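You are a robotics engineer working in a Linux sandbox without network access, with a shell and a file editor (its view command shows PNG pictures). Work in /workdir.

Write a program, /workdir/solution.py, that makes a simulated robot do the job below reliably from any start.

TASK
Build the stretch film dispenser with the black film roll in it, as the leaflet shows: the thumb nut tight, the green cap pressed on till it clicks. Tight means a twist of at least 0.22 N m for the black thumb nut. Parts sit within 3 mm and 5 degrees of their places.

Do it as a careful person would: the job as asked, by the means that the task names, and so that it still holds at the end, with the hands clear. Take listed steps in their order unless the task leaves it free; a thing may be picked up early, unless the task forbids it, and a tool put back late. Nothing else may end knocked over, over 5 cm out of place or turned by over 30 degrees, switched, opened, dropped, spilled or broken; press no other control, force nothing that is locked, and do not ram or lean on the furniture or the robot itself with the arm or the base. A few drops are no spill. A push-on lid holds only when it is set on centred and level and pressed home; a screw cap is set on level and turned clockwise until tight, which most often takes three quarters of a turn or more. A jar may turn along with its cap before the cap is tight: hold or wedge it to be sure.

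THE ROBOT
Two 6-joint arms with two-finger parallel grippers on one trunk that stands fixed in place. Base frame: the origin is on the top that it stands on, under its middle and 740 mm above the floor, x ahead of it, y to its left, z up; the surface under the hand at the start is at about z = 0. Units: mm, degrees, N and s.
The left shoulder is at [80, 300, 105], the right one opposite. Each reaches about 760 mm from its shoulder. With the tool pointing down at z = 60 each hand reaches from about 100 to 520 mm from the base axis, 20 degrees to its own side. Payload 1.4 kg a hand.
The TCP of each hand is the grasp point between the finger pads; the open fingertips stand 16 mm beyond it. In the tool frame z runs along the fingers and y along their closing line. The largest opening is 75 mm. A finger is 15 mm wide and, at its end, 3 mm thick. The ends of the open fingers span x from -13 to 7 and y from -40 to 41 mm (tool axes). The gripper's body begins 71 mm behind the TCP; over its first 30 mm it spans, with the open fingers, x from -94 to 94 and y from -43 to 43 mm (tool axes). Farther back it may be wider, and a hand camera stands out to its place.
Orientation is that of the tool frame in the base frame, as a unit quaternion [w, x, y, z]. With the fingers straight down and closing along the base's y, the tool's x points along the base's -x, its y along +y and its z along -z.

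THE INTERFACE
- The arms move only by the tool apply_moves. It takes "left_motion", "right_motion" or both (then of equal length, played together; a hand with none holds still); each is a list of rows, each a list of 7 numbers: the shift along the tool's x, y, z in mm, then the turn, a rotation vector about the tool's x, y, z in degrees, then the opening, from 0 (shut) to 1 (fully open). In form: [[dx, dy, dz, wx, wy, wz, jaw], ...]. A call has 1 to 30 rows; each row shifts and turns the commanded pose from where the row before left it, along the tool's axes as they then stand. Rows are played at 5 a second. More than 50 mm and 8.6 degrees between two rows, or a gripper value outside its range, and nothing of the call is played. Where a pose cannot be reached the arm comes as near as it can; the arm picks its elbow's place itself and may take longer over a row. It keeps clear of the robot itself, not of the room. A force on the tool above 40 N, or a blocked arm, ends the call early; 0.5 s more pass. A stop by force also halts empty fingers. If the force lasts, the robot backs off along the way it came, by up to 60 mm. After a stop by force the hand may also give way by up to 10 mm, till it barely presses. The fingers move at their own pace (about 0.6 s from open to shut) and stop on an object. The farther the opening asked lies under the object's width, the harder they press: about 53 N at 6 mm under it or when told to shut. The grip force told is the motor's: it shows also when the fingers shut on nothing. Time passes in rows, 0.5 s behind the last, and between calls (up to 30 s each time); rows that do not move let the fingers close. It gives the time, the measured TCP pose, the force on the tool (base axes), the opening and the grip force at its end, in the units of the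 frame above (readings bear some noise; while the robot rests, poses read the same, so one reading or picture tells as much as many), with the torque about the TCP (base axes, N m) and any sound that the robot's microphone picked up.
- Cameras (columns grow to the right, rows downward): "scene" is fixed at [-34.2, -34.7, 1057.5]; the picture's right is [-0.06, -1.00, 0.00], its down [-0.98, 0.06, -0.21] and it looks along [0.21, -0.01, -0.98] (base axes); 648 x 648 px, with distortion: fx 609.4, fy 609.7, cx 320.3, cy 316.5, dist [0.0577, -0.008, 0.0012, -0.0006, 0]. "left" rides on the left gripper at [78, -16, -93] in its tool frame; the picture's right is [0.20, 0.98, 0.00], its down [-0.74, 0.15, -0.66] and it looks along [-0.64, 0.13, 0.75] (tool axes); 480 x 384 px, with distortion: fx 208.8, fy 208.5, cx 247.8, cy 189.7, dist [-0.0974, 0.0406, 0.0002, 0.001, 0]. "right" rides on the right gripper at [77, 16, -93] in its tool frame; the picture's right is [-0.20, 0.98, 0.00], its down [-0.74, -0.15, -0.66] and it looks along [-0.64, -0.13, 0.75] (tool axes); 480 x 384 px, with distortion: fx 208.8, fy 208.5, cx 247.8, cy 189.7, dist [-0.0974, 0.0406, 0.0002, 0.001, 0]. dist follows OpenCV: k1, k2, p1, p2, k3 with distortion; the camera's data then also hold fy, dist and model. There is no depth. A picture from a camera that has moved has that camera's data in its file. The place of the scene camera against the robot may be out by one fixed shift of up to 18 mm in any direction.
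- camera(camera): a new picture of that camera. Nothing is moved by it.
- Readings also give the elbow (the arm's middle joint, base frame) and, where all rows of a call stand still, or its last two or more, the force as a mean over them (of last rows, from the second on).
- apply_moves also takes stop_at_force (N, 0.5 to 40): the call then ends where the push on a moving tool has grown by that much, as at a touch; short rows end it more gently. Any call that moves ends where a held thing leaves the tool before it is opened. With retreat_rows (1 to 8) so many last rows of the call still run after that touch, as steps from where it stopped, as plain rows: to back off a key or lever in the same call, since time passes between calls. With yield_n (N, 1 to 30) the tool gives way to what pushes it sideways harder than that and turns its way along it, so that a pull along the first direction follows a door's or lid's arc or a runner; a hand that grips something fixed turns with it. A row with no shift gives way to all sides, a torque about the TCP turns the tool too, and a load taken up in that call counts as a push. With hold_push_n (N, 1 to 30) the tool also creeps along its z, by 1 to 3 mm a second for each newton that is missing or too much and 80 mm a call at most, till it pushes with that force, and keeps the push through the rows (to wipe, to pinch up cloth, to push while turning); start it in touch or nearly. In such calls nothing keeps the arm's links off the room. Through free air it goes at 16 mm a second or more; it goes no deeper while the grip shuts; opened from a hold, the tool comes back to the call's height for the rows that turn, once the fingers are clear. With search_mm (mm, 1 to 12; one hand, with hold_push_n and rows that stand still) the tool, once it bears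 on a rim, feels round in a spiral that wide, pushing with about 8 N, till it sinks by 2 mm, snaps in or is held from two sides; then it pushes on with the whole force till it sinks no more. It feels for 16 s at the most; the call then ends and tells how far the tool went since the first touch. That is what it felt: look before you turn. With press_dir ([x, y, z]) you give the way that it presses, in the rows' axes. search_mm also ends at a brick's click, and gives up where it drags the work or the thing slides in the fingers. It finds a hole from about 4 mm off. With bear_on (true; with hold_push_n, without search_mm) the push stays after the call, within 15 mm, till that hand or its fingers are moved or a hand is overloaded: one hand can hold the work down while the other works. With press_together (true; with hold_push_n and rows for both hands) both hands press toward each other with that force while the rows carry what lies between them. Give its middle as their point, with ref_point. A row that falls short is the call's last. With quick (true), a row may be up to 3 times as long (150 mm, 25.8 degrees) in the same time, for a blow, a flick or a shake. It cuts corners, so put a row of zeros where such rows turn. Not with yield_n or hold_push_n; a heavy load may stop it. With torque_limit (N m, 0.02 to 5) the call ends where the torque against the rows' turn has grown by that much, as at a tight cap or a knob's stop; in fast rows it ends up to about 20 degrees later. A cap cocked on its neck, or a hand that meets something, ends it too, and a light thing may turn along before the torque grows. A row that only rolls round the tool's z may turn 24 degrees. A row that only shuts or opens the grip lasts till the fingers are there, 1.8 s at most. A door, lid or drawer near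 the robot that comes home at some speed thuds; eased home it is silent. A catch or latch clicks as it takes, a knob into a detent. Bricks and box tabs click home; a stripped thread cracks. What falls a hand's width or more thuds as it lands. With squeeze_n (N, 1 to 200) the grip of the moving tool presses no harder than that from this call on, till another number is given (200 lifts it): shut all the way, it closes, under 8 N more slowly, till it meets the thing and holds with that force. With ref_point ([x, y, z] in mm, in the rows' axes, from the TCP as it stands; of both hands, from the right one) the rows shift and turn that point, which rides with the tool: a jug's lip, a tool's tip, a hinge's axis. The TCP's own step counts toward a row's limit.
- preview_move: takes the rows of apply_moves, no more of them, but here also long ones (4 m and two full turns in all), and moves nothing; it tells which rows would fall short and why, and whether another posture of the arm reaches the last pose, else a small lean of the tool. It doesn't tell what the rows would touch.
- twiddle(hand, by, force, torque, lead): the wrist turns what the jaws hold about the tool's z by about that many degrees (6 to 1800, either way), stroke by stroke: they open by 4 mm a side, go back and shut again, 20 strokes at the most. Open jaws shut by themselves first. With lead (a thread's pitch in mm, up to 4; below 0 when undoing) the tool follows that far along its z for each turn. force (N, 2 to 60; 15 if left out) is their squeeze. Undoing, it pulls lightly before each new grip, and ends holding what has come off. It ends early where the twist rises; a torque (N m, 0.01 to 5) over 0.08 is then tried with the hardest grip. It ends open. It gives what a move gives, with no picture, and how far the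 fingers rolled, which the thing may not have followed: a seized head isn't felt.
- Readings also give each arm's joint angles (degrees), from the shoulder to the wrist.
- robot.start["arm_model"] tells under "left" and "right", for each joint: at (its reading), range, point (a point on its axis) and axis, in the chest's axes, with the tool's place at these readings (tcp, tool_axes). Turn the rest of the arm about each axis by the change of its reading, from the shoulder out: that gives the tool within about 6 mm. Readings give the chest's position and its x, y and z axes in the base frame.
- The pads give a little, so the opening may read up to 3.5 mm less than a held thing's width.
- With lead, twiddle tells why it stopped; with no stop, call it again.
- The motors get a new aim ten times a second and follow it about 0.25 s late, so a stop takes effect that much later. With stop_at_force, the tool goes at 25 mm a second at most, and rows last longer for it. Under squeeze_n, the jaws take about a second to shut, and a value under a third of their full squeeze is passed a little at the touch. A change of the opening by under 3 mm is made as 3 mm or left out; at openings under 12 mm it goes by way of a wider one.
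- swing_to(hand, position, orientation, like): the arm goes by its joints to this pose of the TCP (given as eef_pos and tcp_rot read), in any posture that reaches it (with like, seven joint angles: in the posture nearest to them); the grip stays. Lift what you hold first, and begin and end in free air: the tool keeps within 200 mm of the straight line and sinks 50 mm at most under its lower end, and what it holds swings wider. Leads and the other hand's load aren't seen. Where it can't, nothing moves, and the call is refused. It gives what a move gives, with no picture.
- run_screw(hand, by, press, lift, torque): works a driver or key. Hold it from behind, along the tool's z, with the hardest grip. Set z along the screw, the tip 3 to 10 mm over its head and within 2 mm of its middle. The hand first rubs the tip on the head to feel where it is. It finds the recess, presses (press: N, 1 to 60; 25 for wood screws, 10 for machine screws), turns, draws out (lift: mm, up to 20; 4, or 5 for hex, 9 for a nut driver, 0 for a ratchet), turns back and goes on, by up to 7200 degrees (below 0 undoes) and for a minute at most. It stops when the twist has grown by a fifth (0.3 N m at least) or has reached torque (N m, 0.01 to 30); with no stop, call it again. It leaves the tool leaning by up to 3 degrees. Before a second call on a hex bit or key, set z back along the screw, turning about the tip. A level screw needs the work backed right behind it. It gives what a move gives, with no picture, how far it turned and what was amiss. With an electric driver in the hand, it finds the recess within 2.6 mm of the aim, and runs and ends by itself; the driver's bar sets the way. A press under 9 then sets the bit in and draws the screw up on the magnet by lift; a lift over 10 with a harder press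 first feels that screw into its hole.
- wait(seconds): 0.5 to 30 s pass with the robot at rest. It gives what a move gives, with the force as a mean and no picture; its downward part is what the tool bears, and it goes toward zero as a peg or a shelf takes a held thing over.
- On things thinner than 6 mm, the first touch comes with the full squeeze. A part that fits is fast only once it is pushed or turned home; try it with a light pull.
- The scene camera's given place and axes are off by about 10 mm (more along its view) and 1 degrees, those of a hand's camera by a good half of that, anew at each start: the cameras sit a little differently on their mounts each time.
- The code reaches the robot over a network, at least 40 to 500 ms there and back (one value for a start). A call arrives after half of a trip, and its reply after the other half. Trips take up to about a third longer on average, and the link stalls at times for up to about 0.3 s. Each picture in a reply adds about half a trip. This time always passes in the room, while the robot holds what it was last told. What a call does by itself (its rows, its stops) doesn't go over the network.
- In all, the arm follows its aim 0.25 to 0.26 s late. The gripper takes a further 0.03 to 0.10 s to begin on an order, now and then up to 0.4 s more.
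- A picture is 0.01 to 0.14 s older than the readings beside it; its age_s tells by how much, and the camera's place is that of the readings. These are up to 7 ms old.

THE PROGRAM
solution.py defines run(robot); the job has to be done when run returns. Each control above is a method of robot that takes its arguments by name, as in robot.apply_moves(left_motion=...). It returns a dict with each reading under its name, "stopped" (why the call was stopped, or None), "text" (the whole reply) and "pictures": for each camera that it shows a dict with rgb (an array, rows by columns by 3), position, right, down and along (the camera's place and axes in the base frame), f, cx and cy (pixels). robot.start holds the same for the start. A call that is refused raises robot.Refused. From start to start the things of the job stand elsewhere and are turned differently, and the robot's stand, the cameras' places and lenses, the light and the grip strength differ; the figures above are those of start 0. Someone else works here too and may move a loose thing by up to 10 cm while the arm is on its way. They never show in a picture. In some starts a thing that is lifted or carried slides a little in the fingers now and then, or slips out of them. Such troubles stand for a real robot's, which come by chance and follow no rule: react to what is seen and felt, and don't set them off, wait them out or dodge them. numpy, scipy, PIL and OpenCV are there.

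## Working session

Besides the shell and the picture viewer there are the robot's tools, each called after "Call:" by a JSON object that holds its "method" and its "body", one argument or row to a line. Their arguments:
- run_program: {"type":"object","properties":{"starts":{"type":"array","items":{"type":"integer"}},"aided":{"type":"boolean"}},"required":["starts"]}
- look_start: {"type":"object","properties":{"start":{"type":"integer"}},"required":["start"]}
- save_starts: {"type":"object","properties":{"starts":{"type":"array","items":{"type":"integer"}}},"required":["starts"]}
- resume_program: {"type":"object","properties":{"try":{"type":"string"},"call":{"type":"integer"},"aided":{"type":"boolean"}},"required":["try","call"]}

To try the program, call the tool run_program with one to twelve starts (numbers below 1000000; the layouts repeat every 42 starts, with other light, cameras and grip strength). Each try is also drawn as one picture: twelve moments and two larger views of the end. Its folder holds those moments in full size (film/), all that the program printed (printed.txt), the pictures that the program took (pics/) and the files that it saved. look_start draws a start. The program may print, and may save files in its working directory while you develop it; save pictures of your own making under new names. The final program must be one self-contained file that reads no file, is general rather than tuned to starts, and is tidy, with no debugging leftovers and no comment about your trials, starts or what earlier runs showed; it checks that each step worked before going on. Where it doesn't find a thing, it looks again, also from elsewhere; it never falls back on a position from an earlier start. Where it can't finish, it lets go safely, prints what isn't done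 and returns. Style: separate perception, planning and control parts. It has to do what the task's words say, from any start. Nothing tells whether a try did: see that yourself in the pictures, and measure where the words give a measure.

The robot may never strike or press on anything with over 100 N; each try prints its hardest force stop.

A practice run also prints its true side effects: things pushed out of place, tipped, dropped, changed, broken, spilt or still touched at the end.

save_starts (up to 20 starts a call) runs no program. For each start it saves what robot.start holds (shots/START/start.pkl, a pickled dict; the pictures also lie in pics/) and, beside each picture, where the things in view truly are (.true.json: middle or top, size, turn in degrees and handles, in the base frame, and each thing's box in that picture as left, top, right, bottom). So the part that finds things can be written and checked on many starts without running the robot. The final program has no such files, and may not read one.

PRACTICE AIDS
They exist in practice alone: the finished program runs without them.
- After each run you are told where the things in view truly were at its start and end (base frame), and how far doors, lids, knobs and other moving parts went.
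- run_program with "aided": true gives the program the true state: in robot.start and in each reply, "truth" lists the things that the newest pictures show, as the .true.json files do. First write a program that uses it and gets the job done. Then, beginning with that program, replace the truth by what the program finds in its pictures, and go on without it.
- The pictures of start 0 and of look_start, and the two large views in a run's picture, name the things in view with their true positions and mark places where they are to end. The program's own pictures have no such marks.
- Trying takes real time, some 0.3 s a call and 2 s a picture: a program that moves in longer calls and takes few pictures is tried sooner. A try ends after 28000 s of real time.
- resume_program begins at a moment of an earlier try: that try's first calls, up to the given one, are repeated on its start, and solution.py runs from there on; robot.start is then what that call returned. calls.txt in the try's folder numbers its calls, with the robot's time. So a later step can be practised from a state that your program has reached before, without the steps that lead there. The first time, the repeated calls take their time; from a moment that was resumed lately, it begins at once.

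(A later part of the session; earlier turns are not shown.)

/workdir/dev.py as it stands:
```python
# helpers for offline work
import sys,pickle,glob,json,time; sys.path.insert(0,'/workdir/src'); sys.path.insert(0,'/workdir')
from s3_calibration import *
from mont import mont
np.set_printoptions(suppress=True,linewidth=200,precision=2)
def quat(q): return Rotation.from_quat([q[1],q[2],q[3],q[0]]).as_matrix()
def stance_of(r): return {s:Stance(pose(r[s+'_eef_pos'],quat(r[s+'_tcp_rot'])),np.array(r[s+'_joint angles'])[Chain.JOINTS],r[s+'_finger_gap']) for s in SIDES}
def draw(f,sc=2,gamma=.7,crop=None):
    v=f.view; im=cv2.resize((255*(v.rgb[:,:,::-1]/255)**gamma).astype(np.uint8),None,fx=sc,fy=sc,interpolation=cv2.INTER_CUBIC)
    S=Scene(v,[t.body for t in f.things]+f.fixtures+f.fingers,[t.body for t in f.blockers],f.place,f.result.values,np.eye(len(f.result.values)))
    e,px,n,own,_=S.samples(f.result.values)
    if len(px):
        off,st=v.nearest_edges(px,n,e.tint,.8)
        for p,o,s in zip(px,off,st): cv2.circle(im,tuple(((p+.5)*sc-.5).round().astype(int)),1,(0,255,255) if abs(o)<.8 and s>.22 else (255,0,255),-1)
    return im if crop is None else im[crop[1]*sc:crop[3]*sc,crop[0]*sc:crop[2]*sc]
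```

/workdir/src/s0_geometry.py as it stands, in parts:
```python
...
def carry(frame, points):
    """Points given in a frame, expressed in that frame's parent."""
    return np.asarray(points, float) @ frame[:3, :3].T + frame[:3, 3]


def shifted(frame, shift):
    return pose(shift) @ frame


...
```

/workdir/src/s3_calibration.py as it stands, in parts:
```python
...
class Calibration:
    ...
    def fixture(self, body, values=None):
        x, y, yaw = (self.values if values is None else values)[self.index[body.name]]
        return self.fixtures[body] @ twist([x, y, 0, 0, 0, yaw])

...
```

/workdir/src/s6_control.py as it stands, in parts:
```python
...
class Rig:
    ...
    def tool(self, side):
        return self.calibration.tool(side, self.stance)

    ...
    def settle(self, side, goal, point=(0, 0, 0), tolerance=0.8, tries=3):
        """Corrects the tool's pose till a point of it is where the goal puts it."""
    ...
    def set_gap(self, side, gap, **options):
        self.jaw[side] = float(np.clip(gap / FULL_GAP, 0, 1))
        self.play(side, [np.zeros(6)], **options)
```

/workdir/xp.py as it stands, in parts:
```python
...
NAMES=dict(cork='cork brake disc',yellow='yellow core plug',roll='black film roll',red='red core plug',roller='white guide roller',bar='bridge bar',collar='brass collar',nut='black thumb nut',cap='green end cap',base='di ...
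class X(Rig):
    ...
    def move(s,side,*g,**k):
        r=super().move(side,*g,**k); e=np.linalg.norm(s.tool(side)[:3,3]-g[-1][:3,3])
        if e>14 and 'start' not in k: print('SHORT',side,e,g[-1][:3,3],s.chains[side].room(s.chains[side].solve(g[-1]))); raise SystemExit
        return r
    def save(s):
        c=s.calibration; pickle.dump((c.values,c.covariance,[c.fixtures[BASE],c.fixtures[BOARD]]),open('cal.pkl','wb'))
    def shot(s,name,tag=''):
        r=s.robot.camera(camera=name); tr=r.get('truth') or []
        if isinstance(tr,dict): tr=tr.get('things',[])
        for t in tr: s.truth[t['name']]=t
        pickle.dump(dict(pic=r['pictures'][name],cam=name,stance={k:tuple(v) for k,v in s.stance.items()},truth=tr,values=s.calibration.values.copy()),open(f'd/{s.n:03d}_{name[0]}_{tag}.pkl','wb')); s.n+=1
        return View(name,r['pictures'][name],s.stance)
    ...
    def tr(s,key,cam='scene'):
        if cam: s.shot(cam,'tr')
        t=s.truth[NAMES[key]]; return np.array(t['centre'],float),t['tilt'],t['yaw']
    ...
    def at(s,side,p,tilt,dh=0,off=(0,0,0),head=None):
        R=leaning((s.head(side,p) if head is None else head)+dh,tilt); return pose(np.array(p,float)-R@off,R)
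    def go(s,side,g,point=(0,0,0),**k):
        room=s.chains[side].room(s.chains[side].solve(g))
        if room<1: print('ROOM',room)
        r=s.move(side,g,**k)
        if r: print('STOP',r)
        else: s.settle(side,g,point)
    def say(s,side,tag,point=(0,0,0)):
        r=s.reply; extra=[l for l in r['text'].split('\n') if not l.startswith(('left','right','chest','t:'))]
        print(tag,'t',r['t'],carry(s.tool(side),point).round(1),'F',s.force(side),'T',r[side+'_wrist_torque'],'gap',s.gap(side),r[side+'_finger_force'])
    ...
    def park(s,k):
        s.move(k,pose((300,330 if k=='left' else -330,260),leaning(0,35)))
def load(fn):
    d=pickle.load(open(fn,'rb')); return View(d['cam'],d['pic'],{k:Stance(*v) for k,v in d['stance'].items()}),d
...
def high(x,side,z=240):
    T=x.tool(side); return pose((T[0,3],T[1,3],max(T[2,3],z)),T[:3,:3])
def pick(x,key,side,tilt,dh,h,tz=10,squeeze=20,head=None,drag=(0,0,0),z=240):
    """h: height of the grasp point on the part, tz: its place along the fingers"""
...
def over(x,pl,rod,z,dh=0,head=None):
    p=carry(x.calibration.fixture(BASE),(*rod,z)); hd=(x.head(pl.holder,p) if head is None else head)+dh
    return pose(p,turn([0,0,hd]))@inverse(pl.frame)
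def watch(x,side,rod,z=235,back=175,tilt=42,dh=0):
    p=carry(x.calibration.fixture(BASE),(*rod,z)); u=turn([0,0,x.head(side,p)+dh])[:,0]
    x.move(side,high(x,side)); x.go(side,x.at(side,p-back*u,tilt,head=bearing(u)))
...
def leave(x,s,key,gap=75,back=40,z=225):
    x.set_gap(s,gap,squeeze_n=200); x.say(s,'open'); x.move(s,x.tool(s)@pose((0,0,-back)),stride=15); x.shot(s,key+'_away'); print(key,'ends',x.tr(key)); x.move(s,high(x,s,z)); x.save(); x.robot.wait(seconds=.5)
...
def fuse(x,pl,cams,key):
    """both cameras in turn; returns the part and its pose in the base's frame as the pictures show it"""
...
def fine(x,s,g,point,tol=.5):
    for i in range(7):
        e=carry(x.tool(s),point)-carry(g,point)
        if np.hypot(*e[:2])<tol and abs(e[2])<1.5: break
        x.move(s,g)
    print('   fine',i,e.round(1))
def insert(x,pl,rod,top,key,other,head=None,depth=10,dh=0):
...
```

Call:
{"method": "resume_program", "body": {
  "try": "023_start0",
  "call": 892,
  "aided": true
}}

```text
start 0: the program ran to its end; ended at 911 s after 52 calls; force stops 0; side effects: film knob is still touched; picture: runs/024_start0/film.png
truly, at the start (base frame, mm): cork brake disc middle [169.0, -22.0, 5.0], turned 90.0 degrees; yellow core plug middle [457.0, 14.0, 14.0], turned 161.0 degrees; black film roll middle [224.0, 171.0, 53.0], turned 63.0 degrees; red core plug middle [495.0, -272.0, 18.0], turned -116.0 degrees; white guide roller middle [388.0, -245.0, 69.0], turned -90.0 degrees; bridge bar middle [334.0, -193.0, 23.0], turned -91.0 degrees; brass collar middle [68.0, -56.0, 6.0], turned 101.0 degrees; black thumb nut middle [195.0, 4.0, 11.0], turned -48.0 degrees; green end cap middle [389.0, 57.0, 9.0], turned 179.0 degrees; amber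 shade middle [395.0, 290.0, 43.0], turned 90.0 degrees; amber shade middle [445.0, 370.0, 43.0], turned 90.0 degrees; amber shade middle [345.0, 370.0, 43.0], turned 90.0 degrees; silver knob middle [280.0, 300.0, 9.0], turned 90.0 degrees; silver knob middle [260.0, 370.0, 9.0], turned 90.0 degrees; brass sleeve middle [435.0, 485.0, 15.0], turned 90.0 degrees; brass sleeve middle [435.0, 570.0, 15.0], turned 90.0 degrees
truly, at the end (base frame, mm): cork brake disc middle [305.0, 69.0, 23.0], turned 78.0 degrees; yellow core plug middle [305.0, 69.0, 42.0], turned 133.0 degrees; black film roll middle [305.0, 69.0, 90.0], turned -3.0 degrees; red core plug middle [305.0, 69.0, 143.0], turned -118.0 degrees; white guide roller middle [278.0, -12.0, 99.0], turned -70.0 degrees; bridge bar middle [291.0, 29.0, 166.0], turned -109.0 degrees; brass collar middle [305.0, 70.0, 177.0], turned 14.0 degrees; black thumb nut middle [304.0, 69.0, 193.0], turned -113.0 degrees; green end cap middle [389.0, 57.0, 9.0], turned 179.0 degrees; dispenser base middle [291.0, 29.0, 98.0], turned -109.0 degrees; amber shade middle [395.0, 290.0, 43.0], turned 90.0 degrees; silver knob middle [280.0, 300.0, 9.0], turned 90.0 degrees; amber shade middle [345.0, 370.0, 43.0], turned 90.0 degrees; leaflet middle [635.0, 56.0, 133.0], turned -82.0 degrees; silver knob middle [260.0, 370.0, 9.0], turned 90.0 degrees; amber shade middle [445.0, 370.0, 43.0], turned 90.0 degrees
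.01, 0.31] F [0.4, -3.5, 2.4] gap 38.0 nut -54.0 base [305.  15.] -90.0 lag 2.9 None
2 Tz [0.36, 0.04, 0.45] F [0.4, -4.4, 3.8] gap 38.0 nut -57.0 base [305.  15.] -90.0 lag 3.1 None
3 Tz [-0.13, -0.33, 0.5] F [-3.2, -1.1, 0.3] gap 38.0 nut -59.0 base [305.  15.] -90.0 lag 4.0 None
4 Tz [0.05, -0.32, 0.67] F [-1.5, -3.3, 2.2] gap 38.0 nut -61.0 base [305.  15.] -90.0 lag 4.2 None
5 Tz [0.17, -0.31, 0.7] F [-1.0, -4.0, 2.3] gap 38.0 nut -64.0 base [305.  15.] -90.0 lag 4.1 None
6 Tz [0.23, 0.03, 0.65] F [-0.2, -3.8, 2.3] gap 38.0 nut -67.0 base [305.  15.] -90.0 lag 4.6 None
7 Tz [0.69, 0.04, 0.87] F [1.1, -8.0, 6.2] gap 38.0 nut -70.0 base [305.  15.] -90.0 lag 4.4 None
8 Tz [0.11, -0.24, 0.77] F [-1.2, -3.5, 2.9] gap 38.0 nut -72.0 base [305.  15.] -90.0 lag 5.4 None
9 Tz [0.53, -0.19, 1.03] F [0.6, -6.8, 5.0] gap 38.0 nut -74.0 base [305.  15.] -90.0 lag 5.5 None
10 Tz [0.28, -0.31, 0.93] F [-2.4, -3.8, 2.6] gap 38.0 nut -77.0 base [305.  15.] -90.0 lag 5.8 None
11 Tz [0.29, -0.13, 1.0] F [-0.9, -4.5, 3.7] gap 38.0 nut -79.0 base [305.  15.] -90.0 lag 6.3 None
12 Tz [0.29, -0.59, 1.14] F [-5.2, -3.1, -0.6] gap 38.0 nut -82.0 base [303.  16.] -92.0 lag 6.1 None
13 Tz [0.5, -0.36, 1.13] F [-0.6, -7.3, 3.4] gap 38.0 nut -85.0 base [302.  17.] -92.0 lag 6.3 None
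14 Tz [0.42, -0.39, 1.11] F [-3.8, -3.2, 0.4] gap 38.0 nut -87.0 base [301.  18.] -94.0 lag 6.6 None
15 Tz [0.24, -0.13, 1.2] F [-4.4, -1.8, 0.0] gap 38.0 nut -89.0 base [301.  18.] -94.0 lag 7.5 None
16 Tz [0.2, -0.11, 1.15] F [-3.6, -1.2, -0.3] gap 38.0 nut -92.0 base [301.  18.] -94.0 lag 7.6 None
17 Tz [0.2, -0.25, 1.21] F [-5.0, -1.3, -0.3] gap 38.0 nut -94.0 base [299.  19.] -96.0 lag 7.6 None
18 Tz [0.18, -0.06, 1.28] F [-2.6, -2.4, -0.2] gap 38.0 nut -97.0 base [298.  20.] -97.0 lag 7.7 None
19 Tz [0.17, -0.12, 1.33] F [-4.7, -2.0, 0.4] gap 38.0 nut -99.0 base [297.  21.] -98.0 lag 8.5 None
20 Tz [0.32, -0.17, 1.24] F [-3.1, -2.2, 0.5] gap 38.1 nut -102.0 base [296.  22.] -100.0 lag 8.1 None
21 Tz [0.01, -0.37, 1.28] F [-8.0, 1.6, 0.0] gap 38.1 nut -105.0 base [295.  24.] -102.0 lag 8.2 None
22 Tz [0.05, -0.45, 1.29] F [-5.6, 0.2, 0.1] gap 38.2 nut -107.0 base [294.  25.] -104.0 lag 8.1 None
23 Tz [0.2, -0.43, 1.35] F [-5.8, 0.3, 0.1] gap 38.3 nut -110.0 base [293.  27.] -106.0 lag 7.9 None
24 Tz [0.26, -0.08, 1.12] F [-4.0, 0.2, -0.7] gap 38.3 nut -112.0 base [292.  28.] -108.0 lag 7.9 None
25 Tz [0.11, 0.06, 1.13] F [-2.8, 0.0, -0.1] gap 38.5 nut -113.0 base [291.  29.] -109.0 lag 8.5 None
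```

```bash
cd /workdir; head -3 runs/024_start0/printed.txt; cat > solution.py <<'E'
import sys; sys.path.insert(0,'/workdir')
from xp import *
import re
def run(robot):
    x=X(robot,'/workdir/cal_e.pkl'); s,o='right','left'
    leave(x,o,'nut',gap=60,z=240); x.park(o)
    pl=pick(x,'cap',s,16,25,6,tz=16,squeeze=200,z=245)
    x.move(s,high(x,s,80),x.at(s,(440,-10,120),25,10),x.at(s,(430,-30,215),25,10)); x.go(s,over(x,pl,POST,192,10)); watch(x,o,POST,z=235,back=190,dh=0)
    for i in range(3):
        pl=fuse(x,pl,[s,o],'cap'); print('   truth',x.tr('cap',None)); g=over(x,pl,POST,182,10); fine(x,s,g,pl.position)
    pickle.dump(pl.frame,open('held.pkl','wb')); x.save(); x.robot.wait(seconds=.5)
    aim=g
    for k in range(6):
        g=shifted(aim,[0,0,-3]); x.move(s,g,start=aim,stride=2); aim=g; x.say(s,'down',pl.position); print('   truth',x.tr('cap',o))
E
```

```text
0 Tz [0.45, 0.19, 0.48] F [1.6, -6.4, 5.2] gap 38.0 nut -52.0 base [305.  15.] -90.0 lag 2.3 None
1 Tz [0.1, -0.01, 0.31] F [0.4, -3.5, 2.4] gap 38.0 nut -54.0 base [305.  15.] -90.0 lag 2.9 None
2 Tz [0.36, 0.04, 0.45] F [0.4, -4.4, 3.8] gap 38.0 nut -57.0 base [305.  15.] -90.0 lag 3.1 None
```

Call:
{"method": "resume_program", "body": {
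  "try": "023_start0",
  "call": 892,
  "aided": true
}}

```text
start 0: the program ran to its end; ended at 895 s after 11 calls; force stops 0; side effects: none; picture: runs/025_start0/film.png
truly, at the start (base frame, mm): cork brake disc middle [169.0, -22.0, 5.0], turned 90.0 degrees; yellow core plug middle [457.0, 14.0, 14.0], turned 161.0 degrees; black film roll middle [224.0, 171.0, 53.0], turned 63.0 degrees; red core plug middle [495.0, -272.0, 18.0], turned -116.0 degrees; white guide roller middle [388.0, -245.0, 69.0], turned -90.0 degrees; bridge bar middle [334.0, -193.0, 23.0], turned -91.0 degrees; brass collar middle [68.0, -56.0, 6.0], turned 101.0 degrees; black thumb nut middle [195.0, 4.0, 11.0], turned -48.0 degrees; green end cap middle [389.0, 57.0, 9.0], turned 179.0 degrees; amber shade middle [395.0, 290.0, 43.0], turned 90.0 degrees; amber shade middle [445.0, 370.0, 43.0], turned 90.0 degrees; amber shade middle [345.0, 370.0, 43.0], turned 90.0 degrees; silver knob middle [280.0, 300.0, 9.0], turned 90.0 degrees; silver knob middle [260.0, 370.0, 9.0], turned 90.0 degrees; brass sleeve middle [435.0, 485.0, 15.0], turned 90.0 degrees; brass sleeve middle [435.0, 570.0, 15.0], turned 90.0 degrees
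truly, at the end (base frame, mm): cork brake disc middle [305.0, 58.0, 23.0], turned 97.0 degrees; yellow core plug middle [306.0, 57.0, 42.0], turned 152.0 degrees; black film roll middle [306.0, 57.0, 90.0], turned 16.0 degrees; red core plug middle [305.0, 58.0, 143.0], turned -99.0 degrees; white guide roller middle [306.0, -28.0, 99.0], turned -51.0 degrees; bridge bar middle [306.0, 16.0, 166.0], turned -90.0 degrees; brass collar middle [305.0, 58.0, 177.0], turned 33.0 degrees; black thumb nut middle [305.0, 58.0, 193.0], turned -51.0 degrees; green end cap middle [389.0, 57.0, 9.0], turned 179.0 degrees; dispenser base middle [305.0, 15.0, 98.0], turned -90.0 degrees; amber shade middle [345.0, 370.0, 43.0], turned 90.0 degrees; amber shade middle [395.0, 290.0, 43.0], turned 90.0 degrees; leaflet middle [635.0, 56.0, 133.0], turned -82.0 degrees; silver knob middle [280.0, 300.0, 9.0], turned 90.0 degrees; silver knob middle [260.0, 370.0, 9.0], turned 90.0 degrees; amber shade middle [445.0, 370.0, 43.0], turned 90.0 degrees
open t 882.0 [304.3  60.6 204.6] F [-0.9  1.6 -1.6] T [0.0, -0.03, -0.05] gap 60.0 0.1
nut ends (array([305.,  58., 193.]), 0, -51.0)
SHORT right 29.503962455230244 [387.65  44.74  65.33] 23.426767944742863
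```

```bash
cd /workdir; cat > solution.py <<'E'
import sys; sys.path.insert(0,'/workdir')
from xp import *
import re
def run(robot):
    x=X(robot,'/workdir/cal_e.pkl'); s,o='left','right'
    leave(x,s,'nut',gap=60,z=240); x.park(o); x.move(s,x.at(s,(400,90,240),35,-30))
    pl=pick(x,'cap',s,22,-62,6,tz=16,squeeze=200,z=200)
    x.move(s,high(x,s,120),x.at(s,(420,60,230),28,-30),x.at(s,(330,-28,235),28,-30)); x.go(s,over(x,pl,POST,192,-30)); watch(x,o,POST,z=235,back=190,dh=0)
    for i in range(3):
        pl=fuse(x,pl,[s,o],'cap'); print('   truth',x.tr('cap',None)); g=over(x,pl,POST,182,-30); fine(x,s,g,pl.position)
    pickle.dump(pl.frame,open('held.pkl','wb')); x.save(); x.robot.wait(seconds=.5)
    aim=g
    for k in range(6):
        g=shifted(aim,[0,0,-3]); x.move(s,g,start=aim,stride=2); aim=g; x.say(s,'down',pl.position); print('   truth',x.tr('cap',o))
E
```

```text
(no output)
```

Call:
{"method": "resume_program", "body": {
  "try": "023_start0",
  "call": 892,
  "aided": true
}}

```text
start 0: the program ran to its end; ended at 939 s after 60 calls; force stops 0; side effects: film cap is still touched; picture: runs/026_start0/film.png
truly, at the start (base frame, mm): cork brake disc middle [169.0, -22.0, 5.0], turned 90.0 degrees; yellow core plug middle [457.0, 14.0, 14.0], turned 161.0 degrees; black film roll middle [224.0, 171.0, 53.0], turned 63.0 degrees; red core plug middle [495.0, -272.0, 18.0], turned -116.0 degrees; white guide roller middle [388.0, -245.0, 69.0], turned -90.0 degrees; bridge bar middle [334.0, -193.0, 23.0], turned -91.0 degrees; brass collar middle [68.0, -56.0, 6.0], turned 101.0 degrees; black thumb nut middle [195.0, 4.0, 11.0], turned -48.0 degrees; green end cap middle [389.0, 57.0, 9.0], turned 179.0 degrees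; amber shade middle [395.0, 290.0, 43.0], turned 90.0 degrees; amber shade middle [445.0, 370.0, 43.0], turned 90.0 degrees; amber shade middle [345.0, 370.0, 43.0], turned 90.0 degrees; silver knob middle [280.0, 300.0, 9.0], turned 90.0 degrees; silver knob middle [260.0, 370.0, 9.0], turned 90.0 degrees; brass sleeve middle [435.0, 485.0, 15.0], turned 90.0 degrees; brass sleeve middle [435.0, 570.0, 15.0], turned 90.0 degrees
truly, at the end (base frame, mm): cork brake disc middle [305.0, 58.0, 23.0], turned 97.0 degrees; yellow core plug middle [306.0, 58.0, 42.0], turned 152.0 degrees; black film roll middle [306.0, 57.0, 90.0], turned 16.0 degrees; red core plug middle [305.0, 58.0, 143.0], turned -99.0 degrees; white guide roller middle [306.0, -28.0, 99.0], turned -51.0 degrees; bridge bar middle [306.0, 16.0, 166.0], turned -90.0 degrees; black thumb nut middle [305.0, 58.0, 193.0], turned -51.0 degrees; green end cap middle [305.0, -27.0, 181.0], turned -164.0 degrees; dispenser base middle [305.0, 15.0, 98.0], turned -90.0 degrees; leaflet middle [635.0, 56.0, 133.0], turned -82.0 degrees; amber shade middle [395.0, 290.0, 43.0], turned 90.0 degrees; silver knob middle [280.0, 300.0, 9.0], turned 90.0 degrees; amber shade middle [345.0, 370.0, 43.0], turned 90.0 degrees; silver knob middle [260.0, 370.0, 9.0], turned 90.0 degrees; amber shade middle [445.0, 370.0, 43.0], turned 90.0 degrees
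open t 882.0 [304.3  60.6 204.6] F [-0.9  1.6 -1.6] T [0.0, -0.03, -0.05] gap 60.0 0.1
nut ends (array([305.,  58., 193.]), 0, -51.0)
cap seen [-2.5  1.5 -0.5] sup 0.59
cap seen [-3.7 -0.4 -1. ] sup 0.40
at t 904.4 [386.8  58.7   3.3] F [ 0.3 -0.1  0.1] T [-0.01, -0.02, -0.01] gap 41.9 0.0
shut t 906.9 [386.9  58.6   3.8] F [ 0.5 -1.  -0.4] T [0.03, 0.0, -0.01] gap 16.7 52.9
   left moved [ 1.5 -0.1 -0.8  0.   2.   0. ] sup [0.81 0.84 0.98] in base [  3.01 -45.8  190.81] axis [ 0.  -2.2] yaw -82.3
   right moved [-0.6  0.   1.2 -0.  -1.3 -0. ] sup [0.44 0.78 0.98] in base [  1.02 -44.54 191.77] axis [-0.1 -0.8] yaw -82.8
   truth (array([308., -29., 199.]), 1, -164.0)
   fine 2 [ 0.1 -0.5  1.2]
   left moved [ 0.1  0.  -1.6 -0.   1.1  0. ] sup [0.51 1.   1.  ] in base [  0.39 -44.43 181.47] axis [ 0.1 -1.1] yaw -82.4
   right moved [-1.2 -0.   0.8 -0.  -0.3 -0. ] sup [0.39 0.8  0.98] in base [ -0.16 -42.38 182.48] axis [ 0.1 -0.7] yaw -82.7
   truth (array([306., -28., 190.]), 0, -164.0)
   fine 3 [ 0.3 -0.1 -0.6]
   left moved [-0.1  0.1  0.1 -0.   1.4  0. ] sup [0.49 1.   0.98] in base [  1.   -43.54 181.1 ] axis [ 0.2 -1.4] yaw -82.3
   right moved [ 0.2  0.   0.7 -0.  -0.2 -0. ] sup [0.48 0.82 0.98] in base [  0.47 -43.29 182.12] axis [ 0.2 -1.1] yaw -82.7
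   truth (array([306., -28., 189.]), 1, -164.0)
   fine 3 [ 0.1 -0.5 -0.3]
down t 931.9 [307.6 -26.4 179.8] F [ 1.8 -2.7  1.3] T [0.01, 0.01, -0.03] gap 16.7 53.0
   truth (array([305., -27., 186.]), 3, -164.0)
down t 933.2 [307.6 -26.2 176.5] F [ 1.5 -1.   1.8] T [0.02, 0.01, -0.01] gap 16.7 53.6
   truth (array([305., -27., 183.]), 3, -164.0)
down t 934.5 [307.7 -26.3 175.3] F [ 2.6 -2.5  3.2] T [0.07, 0.07, -0.04] gap 16.7 52.4
   truth (array([305., -27., 182.]), 3, -164.0)
down t 935.9 [308.  -26.3 175. ] F [ 1.7 -2.2  4.5] T [0.1, 0.03, 0.02] gap 16.7 53.3
   truth (array([305., -27., 182.]), 3, -164.0)
down t 937.2 [308.  -26.5 174.5] F [ 0.5 -2.   4.3] T [0.1, 0.03, 0.01] gap 16.7 53.2
   truth (array([305., -27., 181.]), 4, -164.0)
down t 938.5 [307.9 -26.7 174.5] F [ 1.8 -1.2  5.7] T [0.13, 0.03, 0.0] gap 16.7 52.8
   truth (array([305., -27., 181.]), 4, -164.0)
```

```bash
cd /workdir; cp runs/026_start0/cal.pkl cal_f.pkl; tail -2 runs/026_start0/calls.txt; cat > solution.py <<'E'
import sys; sys.path.insert(0,'/workdir')
from xp import *
import re
def run(robot):
    x=X(robot,'/workdir/cal_f.pkl'); s,o='left','right'
    gp=(2.5,0,16)
    def st(tag): x.say(s,tag,gp); print('   truth',x.tr('cap',o),x.truth[NAMES['cap']]['foot_top_z'],x.tr('base',None))
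    st('now')
    x.move(s,x.tool(s)); x.set_gap(s,40); st('open'); x.move(s,shifted(x.tool(s),[0,0,30]),stride=8); st('up'); x.shot(s,'cap_up')
    x.set_gap(s,0)
    p=carry(x.calibration.fixture(BASE),(*POST,196)); tip=(0.5,0,16)
    g=x.at(s,p,20,0,tip); x.go(s,shifted(g,[0,0,10]),tip); x.go(s,g,tip); x.shot(s,'cap_over'); st('over')
    aim=g
    for k in range(16):
        g=shifted(aim,[0,0,-5]); x.move(s,g,start=aim,stride=3); aim=g; st('down %d'%(5*k+5))
        if 'click' in x.reply['text']: break
    x.move(s,shifted(x.at(s,p,20,0,tip),[0,0,15]),start=aim,stride=8); st('back')
E
```

```text
951 938.5 s apply_moves
952 938.6 s camera
```

Call:
{"method": "resume_program", "body": {
  "try": "026_start0",
  "call": 952,
  "aided": true
}}

```text
start 0: the program ran to its end; ended at 975 s after 49 calls; force stops 0; side effects: none; picture: runs/027_start0/film.png
truly, at the start (base frame, mm): cork brake disc middle [169.0, -22.0, 5.0], turned 90.0 degrees; yellow core plug middle [457.0, 14.0, 14.0], turned 161.0 degrees; black film roll middle [224.0, 171.0, 53.0], turned 63.0 degrees; red core plug middle [495.0, -272.0, 18.0], turned -116.0 degrees; white guide roller middle [388.0, -245.0, 69.0], turned -90.0 degrees; bridge bar middle [334.0, -193.0, 23.0], turned -91.0 degrees; brass collar middle [68.0, -56.0, 6.0], turned 101.0 degrees; black thumb nut middle [195.0, 4.0, 11.0], turned -48.0 degrees; green end cap middle [389.0, 57.0, 9.0], turned 179.0 degrees; amber shade middle [395.0, 290.0, 43.0], turned 90.0 degrees; amber shade middle [445.0, 370.0, 43.0], turned 90.0 degrees; amber shade middle [345.0, 370.0, 43.0], turned 90.0 degrees; silver knob middle [280.0, 300.0, 9.0], turned 90.0 degrees; silver knob middle [260.0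, 370.0, 9.0], turned 90.0 degrees; brass sleeve middle [435.0, 485.0, 15.0], turned 90.0 degrees; brass sleeve middle [435.0, 570.0, 15.0], turned 90.0 degrees
truly, at the end (base frame, mm): cork brake disc middle [305.0, 58.0, 23.0], turned 97.0 degrees; yellow core plug middle [306.0, 57.0, 42.0], turned 152.0 degrees; black film roll middle [306.0, 57.0, 90.0], turned 16.0 degrees; red core plug middle [305.0, 58.0, 143.0], turned -99.0 degrees; white guide roller middle [306.0, -28.0, 99.0], turned -51.0 degrees; bridge bar middle [306.0, 16.0, 166.0], turned -90.0 degrees; brass collar middle [305.0, 58.0, 177.0], turned 33.0 degrees; black thumb nut middle [305.0, 57.0, 193.0], turned -51.0 degrees; green end cap middle [305.0, -28.0, 182.0], turned -160.0 degrees; dispenser base middle [305.0, 15.0, 98.0], turned -90.0 degrees; leaflet middle [635.0, 56.0, 133.0], turned -82.0 degrees; amber shade middle [395.0, 290.0, 43.0], turned 90.0 degrees; silver knob middle [280.0, 300.0, 9.0], turned 90.0 degrees; amber shade middle [345.0, 370.0, 43.0], turned 90.0 degrees
305.,  15.,  98.]), 0, -90.0)
down 25 t 957.1 [307.8 -25.8 193.8] F [ 0.8 -1.6  9.8] T [0.06, 0.03, -0.02] gap 0.0 40.9
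   truth (array([305., -28., 182.]), 0, -160.0) [173.0, 190.0] (array([305.,  15.,  98.]), 0, -90.0)
down 30 t 958.4 [307.7 -26.  193.4] F [ 0.   0.5 11.2] T [0.09, 0.1, -0.01] gap 0.0 40.4
   truth (array([305., -28., 182.]), 0, -160.0) [173.0, 190.0] (array([305.,  15.,  98.]), 0, -90.0)
down 35 t 959.8 [307.5 -26.3 193.3] F [-0.8  1.1 11.2] T [0.15, 0.08, -0.01] gap 0.0 40.6
   truth (array([305., -28., 182.]), 0, -160.0) [173.0, 190.0] (array([305.,  15.,  98.]), 0, -90.0)
down 40 t 961.1 [307.5 -26.6 193.2] F [-1.5  2.4 14.4] T [0.15, 0.05, 0.04] gap 0.0 40.1
   truth (array([305., -28., 182.]), 0, -160.0) [173.0, 190.0] (array([305.,  15.,  98.]), 0, -90.0)
down 45 t 962.4 [307.5 -26.5 193. ] F [-1.3  3.4 15.3] T [0.12, 0.05, -0.03] gap 0.0 41.0
   truth (array([305., -28., 182.]), 0, -160.0) [173.0, 190.0] (array([305.,  15.,  98.]), 0, -90.0)
down 50 t 963.7 [307.7 -26.7 193. ] F [-1.8  2.3 16.6] T [0.13, 0.07, 0.02] gap 0.0 41.7
   truth (array([305., -28., 182.]), 0, -160.0) [173.0, 190.0] (array([305.,  15.,  98.]), 0, -90.0)
down 55 t 965.0 [307.9 -26.7 192.7] F [-2.3  4.1 18.8] T [0.13, 0.08, 0.0] gap 0.0 40.3
   truth (array([305., -28., 182.]), 0, -160.0) [173.0, 190.0] (array([305.,  15.,  98.]), 0, -90.0)
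down 60 t 966.3 [307.9 -26.8 192.5] F [-3.4  4.2 18.7] T [0.19, 0.1, 0.0] gap 0.0 41.1
   truth (array([305., -28., 182.]), 0, -160.0) [173.0, 190.0] (array([305.,  15.,  98.]), 0, -90.0)
down 65 t 967.6 [307.7 -27.3 192.1] F [-3.7  5.5 19.4] T [0.17, 0.1, 0.02] gap 0.0 40.5
   truth (array([305., -28., 182.]), 0, -160.0) [173.0, 190.0] (array([305.,  15.,  98.]), 0, -90.0)
down 70 t 968.9 [307.5 -28.1 190.3] F [-2.8  5.1 22.9] T [0.22, 0.1, -0.03] gap 0.0 41.5
   truth (array([305., -28., 182.]), 0, -160.0) [173.0, 190.0] (array([305.,  15.,  98.]), 0, -90.0)
down 75 t 970.2 [308.  -28.1 188.8] F [-5.5  4.7 21.9] T [0.14, 0.1, -0.01] gap 0.0 41.1
   truth (array([305., -28., 182.]), 0, -160.0) [173.0, 190.0] (array([305.,  15.,  98.]), 0, -90.0)
down 80 t 971.5 [307.7 -28.  187.7] F [-4.8  7.8 24.3] T [0.11, 0.09, -0.02] gap 0.0 41.0
   truth (array([305., -28., 182.]), 0, -160.0) [173.0, 190.0] (array([305.,  15.,  98.]), 0, -90.0)
back t 975.1 [306.7 -26.2 212.3] F [-2.6  4.3 -2.8] T [-0.04, -0.01, -0.07] gap 0.0 40.9
   truth (array([305., -28., 182.]), 0, -160.0) [173.0, 190.0] (array([305.,  15.,  98.]), 0, -90.0)
```

```bash
cd /workdir; head -24 runs/027_start0/printed.txt | cut -c1-170; python3 - <<'E'
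import json
d=json.load(open('shots/0/pics/000_scene.true.json'))
print(d.keys() if isinstance(d,dict) else len(d))
for t in d['things']: print(t)
for k in d:
    if k!='things': print(k,d[k])
E
grep -il "click\|sound" runs/02*/calls.txt runs/02*/printed.txt; ls runs/027_start0 runs/027_start0/pics | head -20
```

```text
now t 938.6 [307.7 -25.8 178.6] F [ 1.2 -1.5  5.2] T [0.11, 0.05, -0.01] gap 16.7 53.5
   truth (array([305., -27., 181.]), 4, -164.0) [172.0, 191.0] (array([305.,  15.,  98.]), 0, -90.0)
open t 941.3 [307.7 -26.  177.3] F [-1.9  1.3  1. ] T [-0.03, 0.02, -0.05] gap 39.7 0.0
   truth (array([305., -28., 182.]), 0, -160.0) [173.0, 190.0] (array([305.,  15.,  98.]), 0, -90.0)
up t 943.0 [308.1 -26.3 199.3] F [-3.4  2.3 -3.4] T [-0.06, -0.01, -0.01] gap 39.7 0.1
   truth (array([305., -28., 182.]), 0, -160.0) [173.0, 190.0] (array([305.,  15.,  98.]), 0, -90.0)
      >> left ['heard: snap']
over t 950.0 [306.9 -24.7 195.6] F [ 1.4 -2.7  1.2] T [0.05, 0.03, 0.05] gap 0.0 40.9
   truth (array([305., -28., 182.]), 0, -160.0) [173.0, 190.0] (array([305.,  15.,  98.]), 0, -90.0)
down 5 t 951.5 [307.4 -25.4 194.1] F [ 3.8 -3.9  6. ] T [0.04, 0.06, -0.08] gap 0.0 41.2
   truth (array([305., -28., 182.]), 0, -160.0) [173.0, 190.0] (array([305.,  15.,  98.]), 0, -90.0)
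down 10 t 952.9 [307.3 -25.7 194. ] F [ 2.  -3.   6.2] T [0.06, 0.07, -0.05] gap 0.0 40.9
   truth (array([305., -28., 182.]), 0, -160.0) [173.0, 190.0] (array([305.,  15.,  98.]), 0, -90.0)
down 15 t 954.2 [307.3 -25.9 193.9] F [ 2.4 -1.7  6.3] T [0.05, 0.07, -0.01] gap 0.0 41.0
   truth (array([305., -28., 182.]), 0, -160.0) [173.0, 190.0] (array([305.,  15.,  98.]), 0, -90.0)
down 20 t 955.7 [307.2 -26.1 193.9] F [ 0.9 -0.7  7.7] T [0.09, 0.08, 0.03] gap 0.0 40.5
   truth (array([305., -28., 182.]), 0, -160.0) [173.0, 190.0] (array([305.,  15.,  98.]), 0, -90.0)
down 25 t 957.1 [307.8 -25.8 193.8] F [ 0.8 -1.6  9.8] T [0.06, 0.03, -0.02] gap 0.0 40.9
   truth (array([305., -28., 182.]), 0, -160.0) [173.0, 190.0] (array([305.,  15.,  98.]), 0, -90.0)
down 30 t 958.4 [307.7 -26.  193.4] F [ 0.   0.5 11.2] T [0.09, 0.1, -0.01] gap 0.0 40.4
   truth (array([305., -28., 182.]), 0, -160.0) [173.0, 190.0] (array([305.,  15.,  98.]), 0, -90.0)
down 35 t 959.8 [307.5 -26.3 193.3] F [-0.8  1.1 11.2] T [0.15, 0.08, -0.01] gap 0.0 40.6
   truth (array([305., -28., 182.]), 0, -160.0) [173.0, 190.0] (array([305.,  15.,  98.]), 0, -90.0)
down 40 t 961.1 [307.5 -26.6 193.2] F [-1.5  2.4 14.4] T [0.15, 0.05, 0.04] gap 0.0 40.1
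dict_keys(['time_s', 'things'])
{'name': 'cork brake disc', 'centre': [169.0, -22.0, 5.0], 'size': [54.0, 54.0, 10.0], 'yaw': 90.0, 'tilt': 0, 'foot_top_z': [0.0, 10.0], 'box': [299, 326, 330, 358]}
{'name': 'yellow core plug', 'centre': [457.0, 14.0, 14.0], 'size': [58.0, 58.0, 28.0], 'yaw': 161.0, 'tilt': 0, 'foot_top_z': [0.0, 28.0], 'box': [271, 174, 302, 206]}
{'name': 'black film roll', 'centre': [224.0, 171.0, 53.0], 'size': [56.0, 56.0, 105.0], 'yaw': 63.0, 'tilt': 0, 'foot_top_z': [0.0, 105.0], 'box': [174, 287, 220, 333]}
{'name': 'red core plug', 'centre': [495.0, -272.0, 18.0], 'size': [58.0, 58.0, 36.0], 'yaw': -116.0, 'tilt': 0, 'foot_top_z': [0.0, 36.0], 'box': [425, 142, 458, 174]}
{'name': 'white guide roller', 'centre': [388.0, -245.0, 69.0], 'size': [26.0, 26.0, 123.0], 'yaw': -90.0, 'tilt': 0, 'foot_top_z': [8.0, 131.0], 'box': [424, 180, 447, 224]}
{'name': 'bridge bar', 'centre': [334.0, -193.0, 23.0], 'size': [124.0, 28.0, 10.0], 'yaw': -91.0, 'tilt': 0, 'foot_top_z': [18.0, 28.0], 'box': [370, 234, 441, 254]}
{'name': 'brass collar', 'centre': [68.0, -56.0, 6.0], 'size': [22.0, 22.0, 12.0], 'yaw': 101.0, 'tilt': 0, 'foot_top_z': [0.0, 12.0], 'box': [331, 392, 344, 406]}
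{'name': 'black thumb nut', 'centre': [195.0, 4.0, 11.0], 'size': [40.0, 40.0, 20.0], 'yaw': -48.0, 'tilt': 8, 'foot_top_z': [-2.0, 24.0], 'box': [287, 316, 309, 338]}
{'name': 'green end cap', 'centre': [389.0, 57.0, 9.0], 'size': [18.0, 18.0, 17.0], 'yaw': 179.0, 'tilt': 0, 'foot_top_z': [0.0, 17.0], 'box': [259, 219, 270, 231]}
{'name': 'amber shade', 'centre': [395.0, 290.0, 43.0], 'size': [55.0, 55.0, 85.0], 'yaw': 90.0, 'tilt': 0, 'foot_top_z': [0.0, 85.0], 'box': [105, 196, 151, 244]}
{'name': 'amber shade', 'centre': [445.0, 370.0, 43.0], 'size': [55.0, 55.0, 85.0], 'yaw': 90.0, 'tilt': 0, 'foot_top_z': [0.0, 85.0], 'box': [58, 183, 108, 219]}
{'name': 'amber shade', 'centre': [345.0, 370.0, 43.0], 'size': [55.0, 55.0, 85.0], 'yaw': 90.0, 'tilt': 0, 'foot_top_z': [0.0, 85.0], 'box': [59, 226, 107, 272]}
{'name': 'silver knob', 'centre': [280.0, 300.0, 9.0], 'size': [26.0, 26.0, 18.0], 'yaw': 90.0, 'tilt': 0, 'foot_top_z': [0.0, 18.0], 'box': [119, 281, 138, 298]}
{'name': 'silver knob', 'centre': [260.0, 370.0, 9.0], 'size': [26.0, 26.0, 18.0], 'yaw': 90.0, 'tilt': 0, 'foot_top_z': [0.0, 18.0], 'box': [85, 295, 97, 311]}
{'name': 'brass sleeve', 'centre': [435.0, 485.0, 15.0], 'size': [47.0, 47.0, 30.0], 'yaw': 90.0, 'tilt': 0, 'foot_top_z': [0.0, 30.0]}
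{'name': 'brass sleeve', 'centre': [435.0, 570.0, 15.0], 'size': [47.0, 47.0, 30.0], 'yaw': 90.0, 'tilt': 0, 'foot_top_z': [0.0, 30.0]}
time_s 0.0
runs/027_start0:
calls.txt
d
film
film.png
pics
printed.txt
solution.py

runs/027_start0/pics:
1023_right.json
1023_right.png
1024_right.json
1024_right.png
1027_right.json
1027_right.png
1029_right.json
1029_right.png
1030_left.json
1030_left.png
```

```bash
cd /workdir; cat > solution.py <<'E'
import sys; sys.path.insert(0,'/workdir')
from xp import *
import re
def run(robot):
    x=X(robot,'/workdir/cal_f.pkl'); s,o='left','right'
    gp=(2.5,0,16)
    def st(tag): x.say(s,tag,gp); print('   truth',x.tr('cap',o),x.truth[NAMES['cap']]['foot_top_z'])
    x.move(s,x.tool(s)); x.set_gap(s,40); st('open'); x.move(s,shifted(x.tool(s),[0,0,30]),stride=8); st('up')
    x.set_gap(s,0); st('shut'); x.robot.wait(seconds=1)
    p=carry(x.calibration.fixture(BASE),(*POST,196)); tip=(0.5,0,16)
    g=x.at(s,p,20,0,tip); x.move(s,shifted(g,[0,0,15])); st('a'); x.settle(s,shifted(g,[0,0,15]),tip); st('b')
    aim=shifted(g,[0,0,15])
    for k in range(14):
        g=shifted(aim,[0,0,-3]); x.move(s,g,start=aim,stride=3); aim=g; st('down %d'%(3*k+3))
E
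```

```text
(no output)
```

Call:
{"method": "resume_program", "body": {
  "try": "026_start0",
  "call": 952,
  "aided": true
}}

```text
start 0: the program ran to its end; ended at 968 s after 40 calls; force stops 0; side effects: film cap is still touched; picture: runs/028_start0/film.png
truly, at the start (base frame, mm): cork brake disc middle [169.0, -22.0, 5.0], turned 90.0 degrees; yellow core plug middle [457.0, 14.0, 14.0], turned 161.0 degrees; black film roll middle [224.0, 171.0, 53.0], turned 63.0 degrees; red core plug middle [495.0, -272.0, 18.0], turned -116.0 degrees; white guide roller middle [388.0, -245.0, 69.0], turned -90.0 degrees; bridge bar middle [334.0, -193.0, 23.0], turned -91.0 degrees; brass collar middle [68.0, -56.0, 6.0], turned 101.0 degrees; black thumb nut middle [195.0, 4.0, 11.0], turned -48.0 degrees; green end cap middle [389.0, 57.0, 9.0], turned 179.0 degrees; amber shade middle [395.0, 290.0, 43.0], turned 90.0 degrees; amber shade middle [445.0, 370.0, 43.0], turned 90.0 degrees; amber shade middle [345.0, 370.0, 43.0], turned 90.0 degrees; silver knob middle [280.0, 300.0, 9.0], turned 90.0 degrees; silver knob middle [260.0, 370.0, 9.0], turned 90.0 degrees; brass sleeve middle [435.0, 485.0, 15.0], turned 90.0 degrees; brass sleeve middle [435.0, 570.0, 15.0], turned 90.0 degrees
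truly, at the end (base frame, mm): cork brake disc middle [305.0, 58.0, 23.0], turned 97.0 degrees; yellow core plug middle [306.0, 57.0, 42.0], turned 152.0 degrees; black film roll middle [306.0, 57.0, 90.0], turned 16.0 degrees; red core plug middle [305.0, 58.0, 143.0], turned -99.0 degrees; white guide roller middle [306.0, -28.0, 99.0], turned -51.0 degrees; bridge bar middle [306.0, 16.0, 166.0], turned -90.0 degrees; black thumb nut middle [305.0, 58.0, 193.0], turned -51.0 degrees; green end cap middle [305.0, -28.0, 181.0], turned -160.0 degrees; dispenser base middle [305.0, 15.0, 98.0], turned -90.0 degrees; leaflet middle [635.0, 56.0, 133.0], turned -82.0 degrees; amber shade middle [395.0, 290.0, 43.0], turned 90.0 degrees; silver knob middle [280.0, 300.0, 9.0], turned 90.0 degrees; amber shade middle [345.0, 370.0, 43.0], turned 90.0 degrees; silver knob middle [260.0, 370.0, 9.0], turned 90.0 degrees

   truth (array([305., -28., 182.]), 0, -160.0) [173.0, 190.0]
a t 947.7 [307.8 -24.5 211.1] F [-2.9  4.4 -5.2] T [-0.07, -0.03, -0.11] gap 0.0 40.8
   truth (array([305., -28., 182.]), 0, -160.0) [173.0, 190.0]
b t 948.8 [306.4 -24.9 210.9] F [-4.3  6.2 -5.5] T [-0.03, -0.04, -0.08] gap 0.0 41.0
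   truth (array([305., -28., 182.]), 0, -160.0) [173.0, 190.0]
down 3 t 950.1 [306.4 -24.9 205.1] F [ 2.7 -3.5  4.3] T [0.02, 0.02, -0.04] gap 0.0 40.8
   truth (array([305., -28., 182.]), 0, -160.0) [173.0, 190.0]
down 6 t 951.4 [307.2 -25.  202.7] F [ 2.1 -1.5  2.1] T [0.03, 0.0, -0.01] gap 0.0 41.0
   truth (array([305., -28., 182.]), 0, -160.0) [173.0, 190.0]
down 9 t 952.8 [306.6 -24.9 199.3] F [ 1.9 -2.4  2. ] T [0.02, 0.03, -0.05] gap 0.0 41.0
   truth (array([305., -28., 182.]), 0, -160.0) [173.0, 190.0]
down 12 t 954.1 [305.9 -24.2 196.7] F [ 2.1 -1.5  1.9] T [0.03, 0.05, -0.02] gap 0.0 40.8
   truth (array([305., -28., 182.]), 0, -160.0) [173.0, 190.0]
down 15 t 955.5 [306.3 -25.  194. ] F [ 1.4 -2.5  3.3] T [0.04, 0.08, -0.02] gap 0.0 41.5
   truth (array([305., -28., 181.]), 0, -160.0) [173.0, 190.0]
down 18 t 956.9 [306.4 -25.3 193.9] F [ 1.8 -2.2  2.9] T [0.05, 0.05, -0.01] gap 0.0 40.4
   truth (array([305., -28., 181.]), 0, -160.0) [173.0, 190.0]
down 21 t 958.3 [306.3 -25.6 193.9] F [ 1.5 -1.6  4.5] T [0.0, 0.02, -0.05] gap 0.0 41.0
   truth (array([305., -28., 181.]), 0, -160.0) [173.0, 190.0]
down 24 t 959.6 [306.7 -25.5 193.5] F [-0.3 -0.3  3.7] T [0.03, 0.04, -0.04] gap 0.0 40.8
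   truth (array([305., -28., 181.]), 0, -160.0) [173.0, 190.0]
down 27 t 960.9 [307.  -25.6 193.5] F [ 1.7 -1.3  6. ] T [0.05, 0.09, -0.03] gap 0.0 40.7
   truth (array([305., -28., 181.]), 0, -160.0) [173.0, 190.0]
down 30 t 962.2 [307.  -25.5 193.5] F [ 0.8 -1.5  6.6] T [-0.01, 0.03, -0.01] gap 0.0 40.6
   truth (array([305., -28., 181.]), 0, -160.0) [173.0, 190.0]
down 33 t 963.5 [306.7 -25.8 193.4] F [ 0.5 -0.5  7.7] T [0.02, 0.07, -0.04] gap 0.0 40.8
   truth (array([305., -28., 181.]), 0, -160.0) [173.0, 190.0]
down 36 t 964.8 [306.9 -25.7 193.4] F [ 1.  -0.5  8.1] T [0.06, 0.03, -0.01] gap 0.0 40.7
   truth (array([305., -28., 181.]), 0, -160.0) [173.0, 190.0]
down 39 t 966.1 [307.2 -25.7 193.1] F [ 0.  -0.5  9.8] T [0.08, 0.05, -0.02] gap 0.0 40.6
   truth (array([305., -28., 181.]), 0, -160.0) [173.0, 190.0]
down 42 t 967.5 [306.8 -26.  193.2] F [-0.2  0.2  9.3] T [0.04, 0.06, -0.01] gap 0.0 40.8
   truth (array([305., -28., 181.]), 0, -160.0) [173.0, 190.0]
```

```bash
cd /workdir; head -7 runs/028_start0/printed.txt | cut -c1-150; cat > solution.py <<'E'
import sys; sys.path.insert(0,'/workdir')
from xp import *
import re
def run(robot):
    x=X(robot,'/workdir/cal_f.pkl'); s,o='left','right'
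    gp=(2.5,0,16)
    def st(tag): x.say(s,tag,gp); print('   truth',x.tr('cap',o),x.truth[NAMES['cap']]['foot_top_z'])
    x.move(s,x.tool(s)); x.set_gap(s,40); x.move(s,shifted(x.tool(s),[0,0,30]),stride=8)
    x.set_gap(s,0)
    p=carry(x.calibration.fixture(BASE),(*POST,196)); tip=(0.5,0,16)
    g=x.at(s,p,20,0,tip); x.move(s,shifted(g,[0,0,15])); x.settle(s,shifted(g,[0,0,15]),tip); st('b')
    aim=shifted(g,[0,0,15])
    for k in range(11):
        g=shifted(aim,[0,0,-8]); x.move(s,g,start=aim,stride=2); aim=g; x.say(s,'down %d'%(8*k+8),gp)
    st('end')
E
```

```text
open t 941.1 [307.7 -26.  177.2] F [-2.3  2.2  0.4] T [-0.04, 0.0, 0.04] gap 39.7 0.0
   truth (array([305., -28., 182.]), 0, -160.0) [173.0, 190.0]
up t 942.8 [308.2 -26.2 199.8] F [-3.3  3.4 -3.6] T [-0.08, -0.02, 0.01] gap 39.7 0.0
   truth (array([305., -28., 182.]), 0, -160.0) [173.0, 190.0]
shut t 944.1 [308.9 -26.1 199.5] F [ 0.6 -0.8  1.7] T [0.05, -0.01, 0.03] gap 0.0 40.8
   truth (array([305., -28., 182.]), 0, -160.0) [173.0, 190.0]
a t 947.7 [307.8 -24.5 211.1] F [-2.9  4.4 -5.2] T [-0.07, -0.03, -0.11] gap 0.0 40.8
```

Call:
{"method": "resume_program", "body": {
  "try": "026_start0",
  "call": 952,
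  "aided": true
}}

```text
start 0: the program ran to its end; ended at 967 s after 21 calls; force stops 0; side effects: film cap is still touched; picture: runs/029_start0/film.png
truly, at the start (base frame, mm): cork brake disc middle [169.0, -22.0, 5.0], turned 90.0 degrees; yellow core plug middle [457.0, 14.0, 14.0], turned 161.0 degrees; black film roll middle [224.0, 171.0, 53.0], turned 63.0 degrees; red core plug middle [495.0, -272.0, 18.0], turned -116.0 degrees; white guide roller middle [388.0, -245.0, 69.0], turned -90.0 degrees; bridge bar middle [334.0, -193.0, 23.0], turned -91.0 degrees; brass collar middle [68.0, -56.0, 6.0], turned 101.0 degrees; black thumb nut middle [195.0, 4.0, 11.0], turned -48.0 degrees; green end cap middle [389.0, 57.0, 9.0], turned 179.0 degrees; amber shade middle [395.0, 290.0, 43.0], turned 90.0 degrees; amber shade middle [445.0, 370.0, 43.0], turned 90.0 degrees; amber shade middle [345.0, 370.0, 43.0], turned 90.0 degrees; silver knob middle [280.0, 300.0, 9.0], turned 90.0 degrees; silver knob middle [260.0, 370.0, 9.0], turned 90.0 degrees; brass sleeve middle [435.0, 485.0, 15.0], turned 90.0 degrees; brass sleeve middle [435.0, 570.0, 15.0], turned 90.0 degrees
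truly, at the end (base frame, mm): cork brake disc middle [305.0, 58.0, 23.0], turned 97.0 degrees; yellow core plug middle [306.0, 57.0, 42.0], turned 152.0 degrees; black film roll middle [306.0, 57.0, 90.0], turned 16.0 degrees; red core plug middle [305.0, 58.0, 143.0], turned -99.0 degrees; white guide roller middle [306.0, -28.0, 99.0], turned -51.0 degrees; bridge bar middle [306.0, 16.0, 166.0], turned -90.0 degrees; black thumb nut middle [305.0, 58.0, 193.0], turned -51.0 degrees; green end cap middle [305.0, -28.0, 180.0], turned -160.0 degrees; dispenser base middle [305.0, 15.0, 98.0], turned -90.0 degrees; leaflet middle [635.0, 56.0, 133.0], turned -82.0 degrees; amber shade middle [395.0, 290.0, 43.0], turned 90.0 degrees; silver knob middle [280.0, 300.0, 9.0], turned 90.0 degrees; amber shade middle [345.0, 370.0, 43.0], turned 90.0 degrees; silver knob middle [260.0, 370.0, 9.0], turned 90.0 degrees; amber shade middle [445.0, 370.0, 43.0], turned 90.0 degrees
b t 948.2 [306.4 -25.  211.1] F [-2.   3.9 -4.4] T [-0.02, -0.04, -0.01] gap 0.0 40.8
   truth (array([305., -28., 182.]), 0, -160.0) [173.0, 190.0]
down 8 t 950.1 [306.8 -25.1 202.8] F [ 1.8 -3.   2.4] T [0.01, 0.01, -0.01] gap 0.0 40.1
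down 16 t 951.7 [306.3 -25.5 195.4] F [ 3.2 -2.7  2. ] T [0.03, 0.02, -0.02] gap 0.0 40.9
down 24 t 953.4 [306.9 -26.4 194. ] F [ 1.7 -1.1  4.8] T [0.07, 0.04, -0.01] gap 0.0 40.8
down 32 t 955.1 [307.2 -26.7 193.8] F [ 2.5 -3.4  9.4] T [0.1, 0.05, 0.0] gap 0.0 41.0
down 40 t 956.8 [306.6 -27.7 193.6] F [ 2.5 -1.6 11. ] T [0.12, 0.05, -0.01] gap 0.0 40.9
      >> left ['heard: snap']
down 48 t 958.5 [307.2 -26.8 192.4] F [-0.4  0.3 11. ] T [0.11, 0.08, 0.02] gap 0.0 41.4
down 56 t 960.2 [307.1 -27.1 192.2] F [-1.2  1.3 13.3] T [0.12, 0.05, -0.03] gap 0.0 40.4
down 64 t 961.8 [306.7 -27.7 192. ] F [-1.9  2.9 16. ] T [0.13, 0.05, 0.03] gap 0.0 40.6
down 72 t 963.5 [307.3 -27.5 191.8] F [-2.6  3.5 18. ] T [0.13, 0.1, 0.02] gap 0.0 40.6
down 80 t 965.1 [307.6 -27.7 191.6] F [-2.9  5.2 18.9] T [0.22, 0.02, 0.05] gap 0.0 40.6
down 88 t 966.8 [307.5 -28.7 188.5] F [-3.8  5.5 21. ] T [0.14, 0.09, 0.05] gap 0.0 41.1
end t 966.8 [307.5 -28.7 188.5] F [-3.8  5.5 21. ] T [0.14, 0.09, 0.05] gap 0.0 41.1
   truth (array([305., -28., 180.]), 0, -160.0) [172.0, 189.0]
```

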